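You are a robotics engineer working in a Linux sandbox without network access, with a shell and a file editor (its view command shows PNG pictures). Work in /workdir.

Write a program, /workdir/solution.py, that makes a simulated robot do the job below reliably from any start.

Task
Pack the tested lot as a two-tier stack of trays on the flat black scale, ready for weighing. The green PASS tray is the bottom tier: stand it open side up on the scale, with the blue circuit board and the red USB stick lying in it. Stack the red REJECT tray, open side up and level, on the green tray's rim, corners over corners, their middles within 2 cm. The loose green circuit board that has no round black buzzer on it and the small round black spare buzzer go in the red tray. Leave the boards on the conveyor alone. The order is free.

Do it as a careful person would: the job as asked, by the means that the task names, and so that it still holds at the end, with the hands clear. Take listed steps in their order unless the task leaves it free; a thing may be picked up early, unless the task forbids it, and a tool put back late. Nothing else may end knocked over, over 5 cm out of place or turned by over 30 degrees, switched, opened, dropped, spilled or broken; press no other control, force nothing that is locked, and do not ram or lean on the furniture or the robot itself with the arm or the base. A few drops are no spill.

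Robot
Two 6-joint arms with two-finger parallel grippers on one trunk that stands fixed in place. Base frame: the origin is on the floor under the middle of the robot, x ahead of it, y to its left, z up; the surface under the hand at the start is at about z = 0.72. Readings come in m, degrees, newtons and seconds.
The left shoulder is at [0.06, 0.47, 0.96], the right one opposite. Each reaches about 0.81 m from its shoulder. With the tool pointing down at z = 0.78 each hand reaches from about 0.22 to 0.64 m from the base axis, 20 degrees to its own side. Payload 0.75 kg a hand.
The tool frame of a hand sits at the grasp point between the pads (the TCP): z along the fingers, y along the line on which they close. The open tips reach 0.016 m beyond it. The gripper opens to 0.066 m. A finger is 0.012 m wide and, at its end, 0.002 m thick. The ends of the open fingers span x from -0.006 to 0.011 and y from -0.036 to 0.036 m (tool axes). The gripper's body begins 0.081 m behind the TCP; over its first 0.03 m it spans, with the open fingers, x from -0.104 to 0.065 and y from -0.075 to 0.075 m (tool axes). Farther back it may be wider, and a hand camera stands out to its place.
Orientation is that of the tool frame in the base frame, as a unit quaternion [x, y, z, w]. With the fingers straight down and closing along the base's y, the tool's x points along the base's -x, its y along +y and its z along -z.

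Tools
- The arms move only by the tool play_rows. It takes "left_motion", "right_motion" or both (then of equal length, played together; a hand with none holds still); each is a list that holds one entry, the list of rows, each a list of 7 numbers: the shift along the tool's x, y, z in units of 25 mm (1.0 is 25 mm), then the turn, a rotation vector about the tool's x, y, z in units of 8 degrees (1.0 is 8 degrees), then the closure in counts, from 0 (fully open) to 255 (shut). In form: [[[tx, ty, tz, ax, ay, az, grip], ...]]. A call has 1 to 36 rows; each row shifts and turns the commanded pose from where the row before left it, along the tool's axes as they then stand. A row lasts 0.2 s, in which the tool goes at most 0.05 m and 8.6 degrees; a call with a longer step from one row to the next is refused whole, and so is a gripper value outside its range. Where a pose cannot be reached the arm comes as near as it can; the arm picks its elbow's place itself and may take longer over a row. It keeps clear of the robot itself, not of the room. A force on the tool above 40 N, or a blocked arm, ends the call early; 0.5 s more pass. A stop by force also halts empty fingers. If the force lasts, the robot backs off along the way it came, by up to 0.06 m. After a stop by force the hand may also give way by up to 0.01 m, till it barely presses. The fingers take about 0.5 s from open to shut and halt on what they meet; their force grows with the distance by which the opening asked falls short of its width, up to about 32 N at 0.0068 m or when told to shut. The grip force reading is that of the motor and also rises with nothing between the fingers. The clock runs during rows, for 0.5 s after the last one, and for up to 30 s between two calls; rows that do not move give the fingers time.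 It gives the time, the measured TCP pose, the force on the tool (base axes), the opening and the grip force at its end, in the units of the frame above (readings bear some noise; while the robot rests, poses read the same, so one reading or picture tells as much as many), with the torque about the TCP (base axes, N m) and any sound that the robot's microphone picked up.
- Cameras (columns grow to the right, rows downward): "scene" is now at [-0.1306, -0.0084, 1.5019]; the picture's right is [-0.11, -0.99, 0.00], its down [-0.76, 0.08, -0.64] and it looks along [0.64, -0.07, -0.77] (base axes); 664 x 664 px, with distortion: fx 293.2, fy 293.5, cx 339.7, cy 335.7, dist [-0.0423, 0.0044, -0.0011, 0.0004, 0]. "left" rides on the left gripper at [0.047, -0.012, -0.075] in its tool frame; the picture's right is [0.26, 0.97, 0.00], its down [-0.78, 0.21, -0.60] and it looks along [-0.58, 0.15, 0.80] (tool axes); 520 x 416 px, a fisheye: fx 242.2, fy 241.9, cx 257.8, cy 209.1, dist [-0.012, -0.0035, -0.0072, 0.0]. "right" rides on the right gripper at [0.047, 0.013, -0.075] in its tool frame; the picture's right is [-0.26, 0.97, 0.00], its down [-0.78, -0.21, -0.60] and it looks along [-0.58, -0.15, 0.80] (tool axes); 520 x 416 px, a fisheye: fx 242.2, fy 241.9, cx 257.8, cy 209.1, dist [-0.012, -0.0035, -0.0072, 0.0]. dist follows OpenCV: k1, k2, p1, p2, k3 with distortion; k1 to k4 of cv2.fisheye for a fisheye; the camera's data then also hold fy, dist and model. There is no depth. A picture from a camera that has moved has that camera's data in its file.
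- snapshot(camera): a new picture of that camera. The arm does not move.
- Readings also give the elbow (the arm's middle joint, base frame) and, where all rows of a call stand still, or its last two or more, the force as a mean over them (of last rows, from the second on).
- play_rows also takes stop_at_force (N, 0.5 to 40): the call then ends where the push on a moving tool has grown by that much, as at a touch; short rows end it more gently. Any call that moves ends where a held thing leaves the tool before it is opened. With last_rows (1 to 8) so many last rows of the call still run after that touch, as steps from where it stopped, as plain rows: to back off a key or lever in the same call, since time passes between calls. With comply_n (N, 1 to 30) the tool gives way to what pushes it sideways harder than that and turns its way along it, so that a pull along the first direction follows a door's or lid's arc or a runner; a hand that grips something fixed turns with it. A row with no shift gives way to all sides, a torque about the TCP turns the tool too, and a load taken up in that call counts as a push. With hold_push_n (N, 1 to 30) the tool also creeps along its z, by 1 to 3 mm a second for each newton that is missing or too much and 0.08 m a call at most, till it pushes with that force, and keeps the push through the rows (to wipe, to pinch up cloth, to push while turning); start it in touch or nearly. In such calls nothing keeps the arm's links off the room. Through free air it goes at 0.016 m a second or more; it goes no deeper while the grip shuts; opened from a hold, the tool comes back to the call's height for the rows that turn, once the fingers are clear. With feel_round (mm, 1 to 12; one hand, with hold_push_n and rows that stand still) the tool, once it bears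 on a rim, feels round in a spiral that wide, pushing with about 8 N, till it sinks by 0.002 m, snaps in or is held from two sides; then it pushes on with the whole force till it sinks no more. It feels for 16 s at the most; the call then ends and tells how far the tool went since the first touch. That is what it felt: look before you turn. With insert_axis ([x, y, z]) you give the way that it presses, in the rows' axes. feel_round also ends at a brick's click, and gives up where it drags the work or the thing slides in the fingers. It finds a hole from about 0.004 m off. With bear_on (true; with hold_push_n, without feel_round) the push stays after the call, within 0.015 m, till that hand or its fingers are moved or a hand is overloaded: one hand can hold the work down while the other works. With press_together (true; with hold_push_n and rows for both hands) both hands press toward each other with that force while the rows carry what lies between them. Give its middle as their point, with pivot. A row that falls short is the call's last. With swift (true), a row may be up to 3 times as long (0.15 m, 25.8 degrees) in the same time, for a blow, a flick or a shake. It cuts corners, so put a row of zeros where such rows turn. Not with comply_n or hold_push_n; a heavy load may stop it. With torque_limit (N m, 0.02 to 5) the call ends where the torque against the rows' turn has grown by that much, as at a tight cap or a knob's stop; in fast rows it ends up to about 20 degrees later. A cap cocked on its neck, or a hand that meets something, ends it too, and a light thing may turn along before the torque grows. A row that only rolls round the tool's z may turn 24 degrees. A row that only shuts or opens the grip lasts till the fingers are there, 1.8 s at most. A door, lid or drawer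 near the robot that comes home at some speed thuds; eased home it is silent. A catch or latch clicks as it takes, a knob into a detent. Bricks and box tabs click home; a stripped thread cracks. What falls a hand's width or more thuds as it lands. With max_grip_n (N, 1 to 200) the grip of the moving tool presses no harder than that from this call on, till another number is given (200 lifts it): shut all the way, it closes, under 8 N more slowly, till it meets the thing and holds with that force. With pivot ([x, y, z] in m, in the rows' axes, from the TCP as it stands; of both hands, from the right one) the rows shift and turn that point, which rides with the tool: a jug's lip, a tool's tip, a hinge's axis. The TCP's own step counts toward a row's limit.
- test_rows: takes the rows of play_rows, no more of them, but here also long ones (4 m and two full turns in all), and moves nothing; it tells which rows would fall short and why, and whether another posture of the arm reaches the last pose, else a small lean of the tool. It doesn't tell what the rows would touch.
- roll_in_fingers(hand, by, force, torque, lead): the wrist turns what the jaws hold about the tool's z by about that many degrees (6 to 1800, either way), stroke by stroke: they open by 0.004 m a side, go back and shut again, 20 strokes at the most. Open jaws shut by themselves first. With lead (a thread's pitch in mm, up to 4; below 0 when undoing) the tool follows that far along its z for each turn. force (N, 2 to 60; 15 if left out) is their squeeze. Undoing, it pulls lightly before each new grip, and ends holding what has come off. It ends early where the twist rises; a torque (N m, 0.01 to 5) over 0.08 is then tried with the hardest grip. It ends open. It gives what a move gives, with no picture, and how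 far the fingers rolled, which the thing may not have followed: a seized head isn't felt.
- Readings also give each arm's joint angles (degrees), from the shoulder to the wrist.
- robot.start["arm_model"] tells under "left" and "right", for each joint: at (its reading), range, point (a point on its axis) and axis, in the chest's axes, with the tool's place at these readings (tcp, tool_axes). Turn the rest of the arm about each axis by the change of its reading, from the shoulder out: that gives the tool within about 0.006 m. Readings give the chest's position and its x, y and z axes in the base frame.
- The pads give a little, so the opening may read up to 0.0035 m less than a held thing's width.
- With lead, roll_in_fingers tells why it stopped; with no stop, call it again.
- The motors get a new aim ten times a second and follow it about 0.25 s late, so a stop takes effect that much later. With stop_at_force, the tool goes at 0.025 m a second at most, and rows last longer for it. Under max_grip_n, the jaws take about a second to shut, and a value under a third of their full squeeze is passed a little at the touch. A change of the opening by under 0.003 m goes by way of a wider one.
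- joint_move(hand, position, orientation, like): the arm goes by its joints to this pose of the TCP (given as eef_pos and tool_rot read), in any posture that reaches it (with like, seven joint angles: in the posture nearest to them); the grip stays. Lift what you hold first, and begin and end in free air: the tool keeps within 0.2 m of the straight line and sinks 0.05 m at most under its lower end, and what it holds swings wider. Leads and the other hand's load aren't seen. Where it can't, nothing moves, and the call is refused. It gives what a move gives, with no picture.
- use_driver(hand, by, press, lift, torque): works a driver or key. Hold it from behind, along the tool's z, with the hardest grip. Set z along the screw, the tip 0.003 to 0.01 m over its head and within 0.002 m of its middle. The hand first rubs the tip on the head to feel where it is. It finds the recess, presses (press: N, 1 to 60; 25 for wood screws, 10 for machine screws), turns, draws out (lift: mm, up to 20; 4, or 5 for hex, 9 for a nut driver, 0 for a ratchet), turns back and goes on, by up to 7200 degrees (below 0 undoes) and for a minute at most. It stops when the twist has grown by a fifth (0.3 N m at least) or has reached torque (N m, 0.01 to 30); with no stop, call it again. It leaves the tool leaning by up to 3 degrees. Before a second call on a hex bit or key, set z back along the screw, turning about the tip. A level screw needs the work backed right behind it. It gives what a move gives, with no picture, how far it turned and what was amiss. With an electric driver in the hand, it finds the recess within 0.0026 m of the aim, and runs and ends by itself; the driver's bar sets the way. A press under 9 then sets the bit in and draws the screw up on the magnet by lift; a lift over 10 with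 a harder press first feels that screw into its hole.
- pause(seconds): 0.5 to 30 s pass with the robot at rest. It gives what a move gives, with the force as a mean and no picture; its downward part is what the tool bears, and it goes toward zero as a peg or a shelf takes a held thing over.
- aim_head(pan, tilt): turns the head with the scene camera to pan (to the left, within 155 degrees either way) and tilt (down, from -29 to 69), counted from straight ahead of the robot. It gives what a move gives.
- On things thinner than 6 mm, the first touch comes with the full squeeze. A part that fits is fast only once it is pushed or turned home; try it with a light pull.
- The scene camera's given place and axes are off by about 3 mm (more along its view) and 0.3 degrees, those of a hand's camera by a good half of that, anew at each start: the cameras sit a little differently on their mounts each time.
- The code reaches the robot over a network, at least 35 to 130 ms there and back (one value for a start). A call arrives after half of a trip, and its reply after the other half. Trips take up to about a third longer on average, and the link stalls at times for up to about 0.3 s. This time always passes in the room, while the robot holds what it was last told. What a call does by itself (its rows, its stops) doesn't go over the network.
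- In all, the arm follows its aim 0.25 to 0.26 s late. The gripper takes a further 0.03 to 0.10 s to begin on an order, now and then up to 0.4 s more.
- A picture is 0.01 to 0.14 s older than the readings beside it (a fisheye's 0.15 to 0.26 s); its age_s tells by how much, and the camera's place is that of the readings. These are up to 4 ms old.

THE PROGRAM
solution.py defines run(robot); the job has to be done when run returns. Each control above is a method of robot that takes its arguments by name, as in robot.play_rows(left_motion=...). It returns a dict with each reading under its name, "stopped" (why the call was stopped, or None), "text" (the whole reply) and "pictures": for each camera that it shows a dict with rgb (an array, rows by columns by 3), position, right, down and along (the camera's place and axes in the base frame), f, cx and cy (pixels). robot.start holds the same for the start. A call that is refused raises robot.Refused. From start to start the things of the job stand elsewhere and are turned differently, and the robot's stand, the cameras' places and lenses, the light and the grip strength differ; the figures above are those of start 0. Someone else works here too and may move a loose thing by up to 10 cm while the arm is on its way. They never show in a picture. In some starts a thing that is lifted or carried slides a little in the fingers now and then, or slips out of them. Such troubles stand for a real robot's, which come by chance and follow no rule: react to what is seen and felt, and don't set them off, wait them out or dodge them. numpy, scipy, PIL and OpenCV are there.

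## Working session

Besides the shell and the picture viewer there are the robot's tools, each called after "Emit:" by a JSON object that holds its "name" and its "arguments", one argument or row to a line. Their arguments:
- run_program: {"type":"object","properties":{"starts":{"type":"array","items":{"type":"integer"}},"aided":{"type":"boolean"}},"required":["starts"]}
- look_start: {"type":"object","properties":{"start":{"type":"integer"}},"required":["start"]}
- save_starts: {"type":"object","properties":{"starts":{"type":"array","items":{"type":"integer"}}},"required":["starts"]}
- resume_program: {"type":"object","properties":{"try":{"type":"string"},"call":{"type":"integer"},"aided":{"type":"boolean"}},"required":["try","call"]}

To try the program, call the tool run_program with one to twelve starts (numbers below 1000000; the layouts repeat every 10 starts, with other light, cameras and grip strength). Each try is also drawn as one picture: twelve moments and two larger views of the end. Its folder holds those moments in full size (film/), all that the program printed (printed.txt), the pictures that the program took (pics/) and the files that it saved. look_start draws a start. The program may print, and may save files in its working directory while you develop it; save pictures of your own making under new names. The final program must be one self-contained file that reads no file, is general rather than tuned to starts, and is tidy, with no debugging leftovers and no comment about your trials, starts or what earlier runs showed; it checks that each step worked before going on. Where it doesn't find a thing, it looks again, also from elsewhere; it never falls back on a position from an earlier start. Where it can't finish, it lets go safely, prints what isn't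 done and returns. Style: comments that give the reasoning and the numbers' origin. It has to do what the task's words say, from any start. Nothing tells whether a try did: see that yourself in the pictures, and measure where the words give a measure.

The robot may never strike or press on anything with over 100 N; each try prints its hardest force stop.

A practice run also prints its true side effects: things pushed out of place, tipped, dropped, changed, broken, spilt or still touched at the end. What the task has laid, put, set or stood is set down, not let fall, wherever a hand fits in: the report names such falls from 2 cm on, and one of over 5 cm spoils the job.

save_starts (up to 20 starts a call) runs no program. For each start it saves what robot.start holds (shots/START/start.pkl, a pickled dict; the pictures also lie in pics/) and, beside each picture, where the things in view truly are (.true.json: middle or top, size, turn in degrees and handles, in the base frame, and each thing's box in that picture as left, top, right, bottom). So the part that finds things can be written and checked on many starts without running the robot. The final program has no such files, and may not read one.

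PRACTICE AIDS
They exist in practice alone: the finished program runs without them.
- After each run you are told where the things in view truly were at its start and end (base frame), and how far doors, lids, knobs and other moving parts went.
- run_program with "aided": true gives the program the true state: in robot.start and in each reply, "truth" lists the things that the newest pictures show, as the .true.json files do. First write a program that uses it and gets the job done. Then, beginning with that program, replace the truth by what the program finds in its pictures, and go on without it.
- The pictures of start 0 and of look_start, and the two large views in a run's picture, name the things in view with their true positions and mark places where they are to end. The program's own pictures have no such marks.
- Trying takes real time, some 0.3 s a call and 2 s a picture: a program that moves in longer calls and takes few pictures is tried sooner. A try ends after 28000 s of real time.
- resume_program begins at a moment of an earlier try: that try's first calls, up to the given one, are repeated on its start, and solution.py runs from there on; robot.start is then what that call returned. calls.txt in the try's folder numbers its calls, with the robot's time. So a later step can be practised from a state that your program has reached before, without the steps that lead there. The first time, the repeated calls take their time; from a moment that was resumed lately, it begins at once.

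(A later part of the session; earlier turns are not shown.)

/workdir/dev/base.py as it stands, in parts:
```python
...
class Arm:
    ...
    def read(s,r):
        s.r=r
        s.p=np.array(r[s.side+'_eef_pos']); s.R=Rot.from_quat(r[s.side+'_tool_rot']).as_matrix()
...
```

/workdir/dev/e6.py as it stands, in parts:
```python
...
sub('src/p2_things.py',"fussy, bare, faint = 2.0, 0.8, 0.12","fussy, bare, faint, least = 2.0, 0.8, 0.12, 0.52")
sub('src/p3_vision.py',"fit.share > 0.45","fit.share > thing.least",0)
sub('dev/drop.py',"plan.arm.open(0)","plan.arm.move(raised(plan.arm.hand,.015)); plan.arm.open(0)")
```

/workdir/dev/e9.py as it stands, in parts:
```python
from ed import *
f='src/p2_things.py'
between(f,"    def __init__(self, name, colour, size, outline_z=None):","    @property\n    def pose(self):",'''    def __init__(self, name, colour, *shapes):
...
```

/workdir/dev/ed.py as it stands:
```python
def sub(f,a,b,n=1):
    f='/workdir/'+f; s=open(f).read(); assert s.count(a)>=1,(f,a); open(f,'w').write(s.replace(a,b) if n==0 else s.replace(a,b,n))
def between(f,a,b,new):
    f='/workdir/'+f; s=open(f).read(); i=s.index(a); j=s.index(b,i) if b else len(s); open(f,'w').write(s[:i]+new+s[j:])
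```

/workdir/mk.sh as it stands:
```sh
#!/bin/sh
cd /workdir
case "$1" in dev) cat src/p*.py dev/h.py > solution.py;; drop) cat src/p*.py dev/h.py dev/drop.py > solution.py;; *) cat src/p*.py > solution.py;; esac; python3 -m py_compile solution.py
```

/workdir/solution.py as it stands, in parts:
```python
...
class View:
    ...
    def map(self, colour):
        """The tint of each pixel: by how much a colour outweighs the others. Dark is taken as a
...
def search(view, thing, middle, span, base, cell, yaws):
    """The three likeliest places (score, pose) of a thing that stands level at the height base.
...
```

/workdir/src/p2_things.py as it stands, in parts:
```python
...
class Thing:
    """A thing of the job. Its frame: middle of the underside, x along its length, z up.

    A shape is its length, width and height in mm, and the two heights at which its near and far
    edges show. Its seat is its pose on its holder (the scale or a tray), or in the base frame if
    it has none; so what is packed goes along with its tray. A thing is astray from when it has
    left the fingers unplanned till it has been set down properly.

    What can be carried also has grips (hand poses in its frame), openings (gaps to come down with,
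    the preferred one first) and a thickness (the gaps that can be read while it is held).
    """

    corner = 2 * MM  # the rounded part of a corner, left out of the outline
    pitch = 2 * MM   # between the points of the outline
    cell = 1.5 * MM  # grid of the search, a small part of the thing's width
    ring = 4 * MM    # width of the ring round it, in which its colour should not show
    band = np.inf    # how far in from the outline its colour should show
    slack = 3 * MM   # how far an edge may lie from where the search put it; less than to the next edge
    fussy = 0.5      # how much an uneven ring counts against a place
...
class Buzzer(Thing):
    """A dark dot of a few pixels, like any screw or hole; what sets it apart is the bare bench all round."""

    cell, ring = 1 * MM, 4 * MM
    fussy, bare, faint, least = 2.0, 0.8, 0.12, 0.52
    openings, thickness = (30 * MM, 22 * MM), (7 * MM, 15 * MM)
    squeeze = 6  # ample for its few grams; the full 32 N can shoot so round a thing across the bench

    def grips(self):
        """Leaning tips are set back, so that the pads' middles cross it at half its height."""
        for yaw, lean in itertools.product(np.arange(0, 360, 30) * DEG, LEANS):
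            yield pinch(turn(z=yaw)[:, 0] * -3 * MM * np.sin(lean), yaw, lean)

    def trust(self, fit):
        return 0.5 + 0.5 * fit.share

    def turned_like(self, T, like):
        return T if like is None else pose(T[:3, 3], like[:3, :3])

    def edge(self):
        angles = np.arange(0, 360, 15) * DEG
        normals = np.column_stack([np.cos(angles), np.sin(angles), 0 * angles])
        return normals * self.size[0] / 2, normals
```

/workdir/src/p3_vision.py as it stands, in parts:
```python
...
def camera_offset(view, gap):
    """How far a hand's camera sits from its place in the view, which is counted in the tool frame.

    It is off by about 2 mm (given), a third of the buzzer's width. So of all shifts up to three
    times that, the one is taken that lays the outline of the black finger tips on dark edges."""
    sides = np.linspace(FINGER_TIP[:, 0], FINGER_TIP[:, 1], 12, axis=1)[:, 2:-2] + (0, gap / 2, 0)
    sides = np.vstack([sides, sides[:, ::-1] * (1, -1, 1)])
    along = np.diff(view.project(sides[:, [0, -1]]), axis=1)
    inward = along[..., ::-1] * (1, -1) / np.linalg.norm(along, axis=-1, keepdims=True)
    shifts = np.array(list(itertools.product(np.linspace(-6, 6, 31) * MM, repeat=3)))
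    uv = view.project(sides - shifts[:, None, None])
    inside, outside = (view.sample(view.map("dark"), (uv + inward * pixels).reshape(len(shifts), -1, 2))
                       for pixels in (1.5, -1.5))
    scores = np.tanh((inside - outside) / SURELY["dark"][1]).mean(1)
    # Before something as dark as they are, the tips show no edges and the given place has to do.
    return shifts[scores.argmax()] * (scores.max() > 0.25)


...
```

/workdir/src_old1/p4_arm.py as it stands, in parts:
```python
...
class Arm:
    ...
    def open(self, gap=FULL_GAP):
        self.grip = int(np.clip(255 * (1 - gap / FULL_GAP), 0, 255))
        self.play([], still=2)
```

```bash
cd /workdir && grep -l "passed its limit" runs/*/printed.txt runs/*/log.txt 2>/dev/null | cut -d/ -f2 | sort -u | tr '\n' ' '; echo; ls runs | cut -d_ -f1 | uniq -c | awk '{printf "%s:%s ",$2,$1}'; echo; for f in $(grep -l "passed its limit" runs/0[2-5]*/log.txt); do echo "== $f"; grep -B2 "STOPPED.*passed its limit" $f | cut -c1-170; done; grep -n -A12 "PLAN USB" runs/050_start181/log.txt | cut -c1-200;  grep -n -A16 "PLAN blue" runs/050_start181/log.txt | cut -c1-200
```

```text
005_start20 011_start42 011_start55 014_start63 015_start60 015_start68 015_start69 049_start164 050_start187 
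002:1 003:1 004:1 005:10 006:1 007:1 008:1 009:9 010:10 011:12 012:1 013:1 014:6 015:6 016:10 017:5 018:2 019:10 020:2 021:12 022:10 023:1 024:1 025:10 026:1 027:10 028:1 029:8 030:1 031:8 032:10 033:10 034:1 035:1 036:6 037:1 038:10 039:10 040:12 041:10 042:1 044:3 045:6 046:10 047:1 048:1 049:3 050:10 
== runs/049_start164/log.txt
[185] see right buzzer True  0.31 1.00 [2.4 2.8] err [ 2.1  8.  -5.  84.9  0. ]
[187]   refit buzzer 1.00 24 [-1.4  2.  -1.4 -0.3 -0.3 -0. ] err [ 0.7 10.  -6.4 84.9  0.5]
[192] STOPPED stopped in row 3 (right hand): the force on the tool passed its limit at 40 N (the readings are from after the stop); the commanded pose is now the measured
== runs/050_start187/log.txt
[38]   refit USB stick 0.85 51 [ 1.6 -0.9 -1.2 -0.2 -0.  -0. ] err [ 0.5  6.4 -3.9 -0.6  0.2]
[47] touch right over 4.7 hand-goal [ 3.9  0.6  4.6  0.  -0.6  0.5] deficits [ 1.2  0.6  0.6 -0.7  0.8  3.2]
[48] STOPPED stopped in row 1 (right hand): the force on the tool passed its limit at 40 N (the readings are from after the stop); the commanded pose is now the measured 
10:[35] PLAN USB stick right lean -14 [ 6.8 -0.  16.3] spot [-44.  12.]
11-[37] see right green tray True  0.92 1.00 [0.6 0.7] err [12.   2.3 -0.   0.1  0. ] shift [12.9  3.5 -2.3] [-1.9 -2.2  1.7]
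12-[40] see right USB stick True  0.97 1.00 [2.8 2.9] err [11.6  9.  -3.2 -0.6  0. ]
13-[42]   refit USB stick 0.85 51 [-1.2 -0.4 -3.2  0.4 -0.4 -0.8] err [10.4  8.6 -6.4 -1.4  0.6]
14-[50] touch right over 3.6 hand-goal [ 2.2  1.4  3.7  0.2 -0.7 -0.5] deficits [-2.2  1.3  0.8  0.2  2.   4.3]
15-[51] picked USB stick gap 16.8
16-[53]   refit USB stick 0.97 29 [ 0.2  3.6  4.7  0.3  2.  -0.1] err [ 6.1  2.   2.2 -0.2  2.2]
17-[53]   refit green tray 1.00 61 [ 0.3  0.3 -0.5  0.3 -0.2 -0. ] err [12.4  2.7 -0.5  0.1  0.4]
18-[62] touch right over 4.8 hand-goal [ 4.3  6.3  7.7  1.3 -0.8 -0. ] deficits [0.8 0.2 4.4 1.7 0.8 5.3]
19-[67] see right green tray True  0.93 0.99 [0.5 0.7] err [12.4  2.7 -0.   0.1  0. ] shift [12.9  4.5 -2.6] [-2.1 -2.   1.8]
20-[67] see right USB stick True  0.94 1.00 [2.7 2.9] err [ 5.7  3.7  0.7 -0.3  0. ]
21-[67] LAID USB stick green tray seat [-35.    7.7   3.   84.6   0. ] true [36. -1.  4. 85.] tilt 0
22-[69] survey [57. 53.] scale[10  4  0  0] green tray*[12  2  0  0] red tray[10  1  0  0] blue board[ 7  3  0 -1] green board[ 3  9  0 -1] buzzer[ 11   1   0 -43]
23:[69] PLAN blue board left lean -0 [ 3.  24.2 21. ] spot [23.  0.]
24-[71] see left green tray True  0.90 1.00 [0.6 0.6] err [12.1  2.1 -0.  -0.3  0. ] shift [13.8  7.5  2.5] [ 2.   0.5 -3.7]
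25-[71] see left USB stick True  0.94 1.00 [2.9 2.9] err [ 5.2  2.9 -1.1 -0.7  0. ]
26-[75] see left blue board True  0.51 0.87 [2.4 1.2] err [14.4  5.7  0.7 -0.5  0. ]
27-[77]   refit blue board 0.86 75 [-0.6  0.3 -1.2  0.1 -1.1  0. ] err [13.8  6.  -0.5 -0.5  1.1]
28-[86] touch left over 3.2 hand-goal [ 3.4 -1.2  3.4 -0.  -0.7  0.1] deficits [-0.3 -0.1 -1.2  0.1 -0.3  2.   4.5]
29-[87] picked blue board gap 4.4
30-[89]   refit blue board 0.82 42 [-0.  -2.8 -1.4 -0.5 -0.1  0.2] err [13.6  4.3  0.6 -0.1  0.7]
31-[89]   refit green tray 1.00 14 [ 0.7 -0.   0.1 -0.   0.   0.1] err [12.1  2.1 -0.  -0.3  0. ]
32-[99] touch left over 2.2 hand-goal [ 1.8 -2.   2.5 -0.4 -0.1 -0.1] deficits [-3.6  2.1  3.7  3.8  4.4  6.4  8.8]
33-[104] see left green tray True  0.88 1.00 [0.6 0.6] err [12.1  3.1 -0.  -0.3  0. ] shift [13.6  8.1  2.4] [ 2.   0.5 -3.8]
34-[104] see left blue board True  0.58 0.91 [1.6 2.3] err [12.1  2.3  5.1 -0.3  0. ]
35-[104] see left USB stick True  1.00 1.00 [3. 3.] err [ 5.4  3.6  2.2 -0.5  0. ]
36-[104] LAID blue board green tray seat [19.1  2.1  3.   0.1  0. ] true [-20.  -2.   3.   0.] tilt 5
37-[106] survey [57. 53.] scale[10  4  0  0] green tray*[12  5  0  0] red tray[10  1  0  0] green board[ 3  9  0 -1] buzzer[ 11   1   0 -43]
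38-[106] PLAN red tray right lean 7 [-78.5  -1.   30. ] spot [0. 0.]
39-[109] see right red tray True  0.92 1.00 [0.6 0.7] err [ 9.7  0.8  0.  -0.   0. ] shift [11.1  1.  -1.4] [-2.3 -1.5  2.4]
```

```bash
cd /workdir && python3 - <<'E'
import glob,re,numpy as np
for b in ('019','021','022','025','027','032','033','036','041','045','050'):
    U=[];T=[];R=[];L=[]
    for f in sorted(glob.glob('runs/%s_*/log.txt'%b)):
        s=open(f).read(); m=re.search(r'END.*USB stick \[(.*?)\] tilt (\d+) \| blue board \[(.*?)\] tilt (\d+) \| red tray \[(.*?)\]',s)
        if m: U.append(abs(float(m[1].split()[0]))); T.append(int(m[4])); R.append(np.hypot(*map(float,m[5].split()[:2]))); L.append(s.count('stack off'))
    if U: print(b,len(U),'usb x %.1f sd %.1f min %.0f'%(np.mean(U),np.std(U),min(U)),'blue tilt',T,'red off %.1f'%np.mean(R),'looks',L)
E
cat > /tmp/r.py <<'E'
def run(robot):
    s=robot.start
    print('start',s['right_force'],s['right_eef_pos'],s['right_finger_gap'],s['right_joint angles'])
    r=robot.play_rows(right_motion=[[[0]*6+[255]]*2],max_grip_n=200)
    print(r['stopped'],r['right_force'],r['right_eef_pos'],r['right_finger_gap'],r['right_finger_force'],r['t']-s['t'])
E
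cp /tmp/r.py solution.py; sed -n 44,50p runs/050_start187/calls.txt
```

```text
021 12 usb x 43.3 sd 0.9 min 42 blue tilt [0, 0, 0, 0, 0, 0, 0, 0, 0, 0, 0, 0] red off 1.1 looks [5, 5, 5, 6, 6, 5, 5, 5, 5, 5, 5, 5]
022 10 usb x 44.8 sd 6.5 min 40 blue tilt [0, 0, 0, 0, 0, 0, 0, 0, 0, 0] red off 22.7 looks [5, 5, 5, 5, 0, 5, 6, 7, 5, 5]
025 10 usb x 60.3 sd 49.0 min 41 blue tilt [0, 0, 0, 0, 0, 0, 0, 0, 0, 0] red off 35.5 looks [5, 5, 0, 8, 5, 5, 8, 5, 5, 5]
027 10 usb x 43.6 sd 2.9 min 39 blue tilt [0, 0, 0, 0, 0, 0, 0, 0, 0, 0] red off 3.1 looks [5, 8, 8, 5, 5, 5, 5, 5, 11, 10]
032 10 usb x 42.7 sd 2.5 min 38 blue tilt [0, 0, 0, 0, 0, 0, 0, 0, 0, 0] red off 1.7 looks [5, 8, 5, 5, 5, 5, 8, 5, 5, 5]
036 6 usb x 467.7 sd 81.2 min 328 blue tilt [0, 0, 0, 0, 0, 0] red off 485.7 looks [0, 0, 0, 0, 0, 0]
041 10 usb x 43.0 sd 1.9 min 40 blue tilt [0, 0, 0, 0, 0, 0, 0, 0, 0, 0] red off 1.3 looks [5, 5, 5, 11, 5, 5, 5, 5, 5, 5]
045 6 usb x 42.7 sd 1.4 min 40 blue tilt [0, 0, 0, 0, 0, 0] red off 1.2 looks [5, 5, 5, 5, 5, 5]
050 10 usb x 41.1 sd 2.1 min 36 blue tilt [0, 5, 0, 0, 0, 0, 0, 0, 0, 0] red off 1.6 looks [5, 14, 5, 8, 5, 5, 5, 5, 8, 5]
44 78.2 s play_rows
45 79.3 s play_rows
46 80.3 s play_rows
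47 81.5 s play_rows
48 82.3 s play_rows
49 83.1 s joint_move
50 84.3 s play_rows
```

Emit:
{"name": "resume_program", "arguments": {
  "try": "050_start187",
  "call": 47,
  "aided": true
}}

```text
start 187: the program ran to its end; ended at 82 s after 1 calls; force stops 1, the hardest at 40 N; side effects: none; picture: runs/051_start187/film.png
truly, at the start (base frame, m): pass tray middle [0.363, 0.213, 0.737], turned -174.0 degrees; kitchen scale pan top [0.378, -0.116, 0.738], turned -90.0 degrees; circuit board middle [0.468, 0.099, 0.727], turned 90.0 degrees; pass tray top [0.363, 0.213, 0.723], turned -174.0 degrees; usb stick middle [0.514, -0.249, 0.724], turned -29.0 degrees; reject tray middle [0.346, -0.367, 0.737], turned -90.0 degrees; circuit board without a buzzer middle [0.368, 0.357, 0.726], turned 174.0 degrees; reject tray top [0.346, -0.367, 0.723], turned -90.0 degrees; spare buzzer middle [0.462, -0.26, 0.725], turned 29.0 degrees; kitchen scale tare button middle [0.274, -0.171, 0.739], slid to -0.0 (shut 0.0, open 0.002); kitchen scale middle [0.36, -0.116, 0.729], turned -90.0 degrees; black stop button middle [0.55, 0.28, 0.779], slid to -0.0 (shut 0.0, open 0.005); green start button middle [0.55, 0.34, 0.779], slid to -0.0 (shut 0.0, open 0.005); number five board carrier middle [0.58, -0.066, 0.733], turned 0.0 degrees; red emergency stop middle [0.645, 0.285, 0.799], slid to 0.0 (shut 0.0, open 0.008); station selector middle [0.55, 0.405, 0.784], turned to 60.0 degrees (shut 0.0, open 120.0)
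truly, at the end (base frame, m): pass tray middle [0.367, -0.125, 0.755], turned 90.0 degrees; kitchen scale pan top [0.378, -0.116, 0.738], turned -90.0 degrees; circuit board middle [0.468, 0.099, 0.727], turned 90.0 degrees; pass tray top [0.367, -0.125, 0.741], turned 90.0 degrees; usb stick middle [0.514, -0.25, 0.724], turned -29.0 degrees; reject tray middle [0.346, -0.367, 0.737], turned -90.0 degrees; circuit board without a buzzer middle [0.368, 0.357, 0.726], turned 174.0 degrees; reject tray top [0.346, -0.367, 0.723], turned -90.0 degrees; spare buzzer middle [0.462, -0.26, 0.725], turned 29.0 degrees; number five board carrier middle [0.58, -0.066, 0.733], turned 0.0 degrees; kitchen scale middle [0.36, -0.116, 0.729], turned -90.0 degrees; right switch lead middle [0.724, -0.283, 0.853]; right cylinder cable middle [0.732, -0.241, 0.851]; kitchen scale tare button middle [0.274, -0.171, 0.739], slid to -0.0 (shut 0.0, open 0.002); right amplifier lead middle [0.736, -0.107, 0.814]; station selector middle [0.55, 0.405, 0.784], turned to 60.0 degrees (shut 0.0, open 120.0)
truly, parts that move: kitchen scale tare button slides from 0 (shut) to 2 (open) mm: -0 at the start, -0 to -0 on the way, -0 at the end; black stop button slides from 0 (shut) to 5 (open) mm: -0 at the start, -0 to -0 on the way, -0 at the end; green start button slides from 0 (shut) to 5 (open) mm: -0 at the start, -0 to -0 on the way, -0 at the end; red emergency stop slides from 0 (shut) to 8 (open) mm: 0 at the start, 0 to 0 on the way, 0 at the end; station selector turns from 0 (shut) to 120 (open) degrees: 60 at the start, 60 to 60 on the way, 60 at the end; speed dial turns from 0 (shut) to 120 (open) degrees: 60 at the start, 60 to 60 on the way, 60 at the end; direction switch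 turns from 0 (shut) to 90 (open) degrees: 90 at the start, 90 to 90 on the way, 90 at the end
start [-16.1, -7.2, 6.8] [0.5169, -0.2479, 0.7358] 0.0359 [26.0, 48.7, 0.0, 77.7, -0.3, 53.1, 55.1]
stopped in row 1 (right hand): the force on the tool passed its limit at 40 N (the readings are from after the stop); the commanded pose is now the measured one [2.5, 1.2, 1.7] [0.516, -0.2501, 0.7355] 0.0192 0.1 0.7999999999999972
```

```bash
cd /workdir && sed 's/,max_grip_n=200//' /tmp/r.py > solution.py && cat solution.py
```

```text
def run(robot):
    s=robot.start
    print('start',s['right_force'],s['right_eef_pos'],s['right_finger_gap'],s['right_joint angles'])
    r=robot.play_rows(right_motion=[[[0]*6+[255]]*2])
    print(r['stopped'],r['right_force'],r['right_eef_pos'],r['right_finger_gap'],r['right_finger_force'],r['t']-s['t'])
```

Emit:
{"name": "resume_program", "arguments": {
  "try": "050_start187",
  "call": 47,
  "aided": true
}}

```text
start 187: the program ran to its end; ended at 82 s after 1 calls; force stops 1, the hardest at 40 N; side effects: none; picture: runs/052_start187/film.png
truly, at the start (base frame, m): pass tray middle [0.363, 0.213, 0.737], turned -174.0 degrees; kitchen scale pan top [0.378, -0.116, 0.738], turned -90.0 degrees; circuit board middle [0.468, 0.099, 0.727], turned 90.0 degrees; pass tray top [0.363, 0.213, 0.723], turned -174.0 degrees; usb stick middle [0.514, -0.249, 0.724], turned -29.0 degrees; reject tray middle [0.346, -0.367, 0.737], turned -90.0 degrees; circuit board without a buzzer middle [0.368, 0.357, 0.726], turned 174.0 degrees; reject tray top [0.346, -0.367, 0.723], turned -90.0 degrees; spare buzzer middle [0.462, -0.26, 0.725], turned 29.0 degrees; kitchen scale tare button middle [0.274, -0.171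, 0.739], slid to -0.0 (shut 0.0, open 0.002); kitchen scale middle [0.36, -0.116, 0.729], turned -90.0 degrees; black stop button middle [0.55, 0.28, 0.779], slid to -0.0 (shut 0.0, open 0.005); green start button middle [0.55, 0.34, 0.779], slid to -0.0 (shut 0.0, open 0.005); number five board carrier middle [0.58, -0.066, 0.733], turned 0.0 degrees; red emergency stop middle [0.645, 0.285, 0.799], slid to 0.0 (shut 0.0, open 0.008); station selector middle [0.55, 0.405, 0.784], turned to 60.0 degrees (shut 0.0, open 120.0)
truly, at the end (base frame, m): pass tray middle [0.367, -0.125, 0.755], turned 90.0 degrees; kitchen scale pan top [0.378, -0.116, 0.738], turned -90.0 degrees; circuit board middle [0.468, 0.099, 0.727], turned 90.0 degrees; pass tray top [0.367, -0.125, 0.741], turned 90.0 degrees; usb stick middle [0.514, -0.25, 0.724], turned -29.0 degrees; reject tray middle [0.346, -0.367, 0.737], turned -90.0 degrees; circuit board without a buzzer middle [0.368, 0.357, 0.726], turned 174.0 degrees; reject tray top [0.346, -0.367, 0.723], turned -90.0 degrees; spare buzzer middle [0.462, -0.26, 0.725], turned 29.0 degrees; number five board carrier middle [0.58, -0.066, 0.733], turned 0.0 degrees; kitchen scale middle [0.36, -0.116, 0.729], turned -90.0 degrees; right switch lead middle [0.724, -0.283, 0.853]; right cylinder cable middle [0.732, -0.241, 0.851]; kitchen scale tare button middle [0.274, -0.171, 0.739], slid to -0.0 (shut 0.0, open 0.002); right amplifier lead middle [0.736, -0.107, 0.814]; station selector middle [0.55, 0.405, 0.784], turned to 60.0 degrees (shut 0.0, open 120.0)
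truly, parts that move: kitchen scale tare button slides from 0 (shut) to 2 (open) mm: -0 at the start, -0 to -0 on the way, -0 at the end; black stop button slides from 0 (shut) to 5 (open) mm: -0 at the start, -0 to -0 on the way, -0 at the end; green start button slides from 0 (shut) to 5 (open) mm: -0 at the start, -0 to -0 on the way, -0 at the end; red emergency stop slides from 0 (shut) to 8 (open) mm: 0 at the start, 0 to 0 on the way, 0 at the end; station selector turns from 0 (shut) to 120 (open) degrees: 60 at the start, 60 to 60 on the way, 60 at the end
start [-16.1, -7.2, 6.8] [0.5169, -0.2479, 0.7358] 0.0359 [26.0, 48.7, 0.0, 77.7, -0.3, 53.1, 55.1]
stopped in row 1 (right hand): the force on the tool passed its limit at 40 N (the readings are from after the stop); the commanded pose is now the measured one [2.5, 1.2, 1.7] [0.516, -0.2501, 0.7355] 0.0192 0.1 0.7999999999999972
```

```bash
cd /workdir && cp dev/final_v4.py solution.py && python3 - <<'E'
import glob,re,numpy as np
np.set_printoptions(precision=1,suppress=True,linewidth=200)
for b in ('032','041','045','050'):
    D={}
    for f in sorted(glob.glob('runs/%s_*/log.txt'%b)):
        last=None
        for l in open(f):
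            m=re.search(r'touch (\w+) over (\S+) hand-goal \[(.*?)\]',l)
            if m: v=np.array(m[3].split(),float); last=np.r_[float(m[2]),v[0],v[1]*(1 if m[1]=='right' else -1),v[2]-float(m[2])]
            m=re.search(r'(picked|LAID) (USB|buzzer|\w+ board)',l)
            if m and last is not None: D.setdefault(m[1]+' '+m[2].split()[-1],[]).append(last); last=None
    print(b)
    for k,v in sorted(D.items()): print('   %-14s'%k,len(v),'mean(over,x,yout,rise)',np.mean(v,0),'sd',np.std(v,0),'max',np.abs(v).max(0))
E
for s in 180 181 182 183 184 185 186 187 188 189; do sed -n '/PLAN buzzer/,/picked buzzer/p' runs/050_start$s/log.txt | grep -c "touch"; done | tr '\n' ' '
```

```text
032
   LAID USB       10 mean(over,x,yout,rise) [0.1 0.7 1.4 0.7] sd [1.5 1.1 1.1 1.1] max [3.  3.2 2.8 3.6]
   LAID board     20 mean(over,x,yout,rise) [0.9 1.3 1.7 0.5] sd [2.6 1.3 1.1 1. ] max [5.2 3.2 3.5 3.7]
   LAID buzzer    10 mean(over,x,yout,rise) [-0.8  1.9  1.5  0.5] sd [2.8 1.2 1.  0.6] max [5.3 3.9 2.8 2. ]
   picked USB     10 mean(over,x,yout,rise) [4.1 1.  0.3 0.2] sd [3.4 1.9 0.9 0.2] max [13.   5.   2.6  0.4]
   picked board   21 mean(over,x,yout,rise) [2.7 1.9 0.8 0.2] sd [1.9 1.5 1.1 0.2] max [5.5 4.8 2.9 0.6]
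   picked buzzer  10 mean(over,x,yout,rise) [3.  1.3 0.7 0.3] sd [1.6 1.1 1.4 0.4] max [5.3 2.8 4.1 1.2]
041
   LAID USB       10 mean(over,x,yout,rise) [0.5 1.4 1.8 0.5] sd [2.8 0.6 1.3 0.5] max [7.4 2.6 3.9 1.8]
   LAID board     20 mean(over,x,yout,rise) [0.4 1.9 2.2 0.6] sd [2.4 1.8 1.6 1.2] max [8.6 5.8 5.1 4.3]
   LAID buzzer    10 mean(over,x,yout,rise) [3.2 1.5 1.6 0.6] sd [2.9 0.8 0.7 0.8] max [7.5 2.9 2.4 2.8]
   picked USB     10 mean(over,x,yout,rise) [ 4.3 -0.  -0.3  0.3] sd [1.  1.  0.9 0.3] max [5.5 2.1 1.7 1.1]
   picked board   20 mean(over,x,yout,rise) [2.7 1.4 0.7 0.2] sd [2.4 1.3 0.8 0.2] max [6.7 3.5 2.7 0.8]
   picked buzzer  10 mean(over,x,yout,rise) [-0.2  0.2  0.4  0.3] sd [1.7 0.9 1.  0.4] max [3.5 1.4 1.9 1. ]
045
   LAID USB       6 mean(over,x,yout,rise) [0.2 1.8 1.8 0.3] sd [2.9 1.1 1.2 0.3] max [5.3 2.8 3.3 0.8]
   LAID board     11 mean(over,x,yout,rise) [2.2 1.7 1.7 0. ] sd [2.4 1.3 1.8 0.6] max [6.  3.3 6.5 1.4]
   LAID buzzer    6 mean(over,x,yout,rise) [4.1 2.2 1.1 0.3] sd [3.9 1.6 1.1 0.1] max [10.1  4.8  2.6  0.5]
   picked USB     6 mean(over,x,yout,rise) [ 5.2 -0.2 -0.2  0.2] sd [1.  1.  0.7 0.2] max [6.6 1.4 1.1 0.6]
   picked board   13 mean(over,x,yout,rise) [2.7 1.2 0.9 0.2] sd [2.9 2.5 0.9 0.2] max [6.  6.6 2.6 0.5]
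   picked buzzer  6 mean(over,x,yout,rise) [ 1.2  0.8 -0.2  0.4] sd [2.2 0.9 0.6 0.5] max [4.8 2.7 1.  1.4]
050
   LAID USB       10 mean(over,x,yout,rise) [1.  2.2 2.4 1. ] sd [2.5 1.2 1.8 1.4] max [4.8 4.3 6.3 4.5]
   LAID board     20 mean(over,x,yout,rise) [0.9 1.5 1.7 0.2] sd [3.  0.9 1.3 0.5] max [7.4 3.2 3.6 2.1]
   LAID buzzer    10 mean(over,x,yout,rise) [1.3 1.6 1.6 0.7] sd [3.6 1.5 1.2 0.9] max [7.2 5.1 3.6 2.7]
   picked USB     10 mean(over,x,yout,rise) [ 4.1  0.1 -0.1  0.2] sd [1.  1.2 0.7 0.1] max [6.  2.2 1.4 0.4]
   picked board   22 mean(over,x,yout,rise) [2.7 1.6 0.9 0.3] sd [1.  1.  0.9 0.2] max [4.1 3.4 2.6 0.8]
   picked buzzer  10 mean(over,x,yout,rise) [ 2.4  0.  -0.2  0.1] sd [2.2 0.9 0.4 0.2] max [5.8 1.8 0.7 0.3]
1 2 4 1 3 1 1 1 1 1 
```

```bash
cd /workdir/dev && python3 - <<'E'
from ed import *
sub('src/p2_things.py','''    squeeze = 6  # ample for its few grams; the full 32 N can shoot so round a thing across the bench
''','''    squeeze = 6  # newtons, ample for its few grams; a hard squeeze could shoot so round a thing out of the pads
''')
sub('src/p2_things.py','''    What can be carried also has grips (hand poses in its frame), openings (gaps to come down with,
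    the preferred one first) and a thickness (the gaps that can be read while it is held).
''','''    What can be carried also has grips (hand poses in its frame), openings (gaps to come down with,
    the preferred one first), a squeeze, and a thickness (the gaps that can be read while it is held).
''')
sub('src/p3_vision.py','''    """How far a hand's camera sits from its place in the view, which is counted in the tool frame.

    It is off by about 2 mm (given), a third of the buzzer's width. So of all shifts up to three
    times that, the one is taken that lays the outline of the black finger tips on dark edges."""
''','''    """How far a hand's camera truly sits from the view's place, which is counted in the tool frame.

    It is off by about 2 mm (given), and that matters between pads of 12 mm. So of all shifts up to
    three times that, the one is taken that lays the outline of the black finger tips on dark edges."""
''')
sub('src/p3_vision.py','''    # Before something as dark as they are, the tips show no edges and the given place has to do.
''','''    # Clear edges score 0.5 and more. In front of something black there are none, and the given place has to do.
''')
E
cd .. && ./mk.sh && cp solution.py dev/final_v5.py && awk 'length>120' solution.py | wc -l && wc -l solution.py && python3 -m pyflakes solution.py 2>&1 | head; grep -n -i -E "open\(|truth|debug|start [0-9]|trial|pickle" solution.py; sed -n '/^def camera_offset/,/^def search(/p' solution.py; sed -n '/^class Arm/,/def note/p' solution.py
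```

```text
0
1787 solution.py
python3.13: No module named pyflakes
def camera_offset(view, gap):
    """How far a hand's camera truly sits from the view's place, which is counted in the tool frame.

    It is off by about 2 mm (given), and that matters between pads of 12 mm. So of all shifts up to
    three times that, the one is taken that lays the outline of the black finger tips on dark edges."""
    sides = np.linspace(FINGER_TIP[:, 0], FINGER_TIP[:, 1], 12, axis=1)[:, 2:-2] + (0, gap / 2, 0)
    sides = np.vstack([sides, sides[:, ::-1] * (1, -1, 1)])
    along = np.diff(view.project(sides[:, [0, -1]]), axis=1)
    inward = along[..., ::-1] * (1, -1) / np.linalg.norm(along, axis=-1, keepdims=True)
    shifts = np.array(list(itertools.product(np.linspace(-6, 6, 31) * MM, repeat=3)))
    uv = view.project(sides - shifts[:, None, None])
    inside, outside = (view.sample(view.map("dark"), (uv + inward * pixels).reshape(len(shifts), -1, 2))
                       for pixels in (1.5, -1.5))
    scores = np.tanh((inside - outside) / SURELY["dark"][1]).mean(1)
    # Clear edges score 0.5 and more. In front of something black there are none, and the given place has to do.
    return shifts[scores.argmax()] * (scores.max() > 0.25)


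def search(view, thing, middle, span, base, cell, yaws):
class Arm:
    """One arm with its gripper and camera. It has three poses: the one last commanded, the one
    read from the motors, which lags behind that, and the hand's true one. Goals are true poses."""

    def __init__(self, robot, side):
        start = robot.start
        self.robot, self.side = robot, side
        chest = pose(start["chest position"], np.transpose(start["chest axes"]))
        self.chain = Chain(start["arm_model"][side], chest)
        self.note(start)
        # The camera's place on the gripper is given, in mm. Its pictures report it with an offset of
        # up to 2.5 mm, which stays the same in the base frame however the hand turns (measured).
        self.lens, self.gain = start["pictures"][side], white_balance(start["pictures"][side])
        camera, rides = View(self.lens).place, (47, 12.5 if side == "right" else -12.5, -75)
        self.given_mount = pose(np.array(rides) * MM, self.read[:3, :3].T @ camera[:3, :3])
        self.bias = (camera - self.read @ self.given_mount)[:3, 3]
        self.mount = pose(camera_offset(View(self.lens, self.gain, self.given_mount), self.gap)) @ self.given_mount
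        self.command, self.grip = None, 0
        # The way each joint last went, and what its lag is beyond the model, for either way.
        self.way, self.trim = np.ones(6), np.zeros((2, 6))
        # The true pose against the one that is read.
        self.shift, self.twist = np.zeros(3), np.eye(3)

    def note(self, reply):
```

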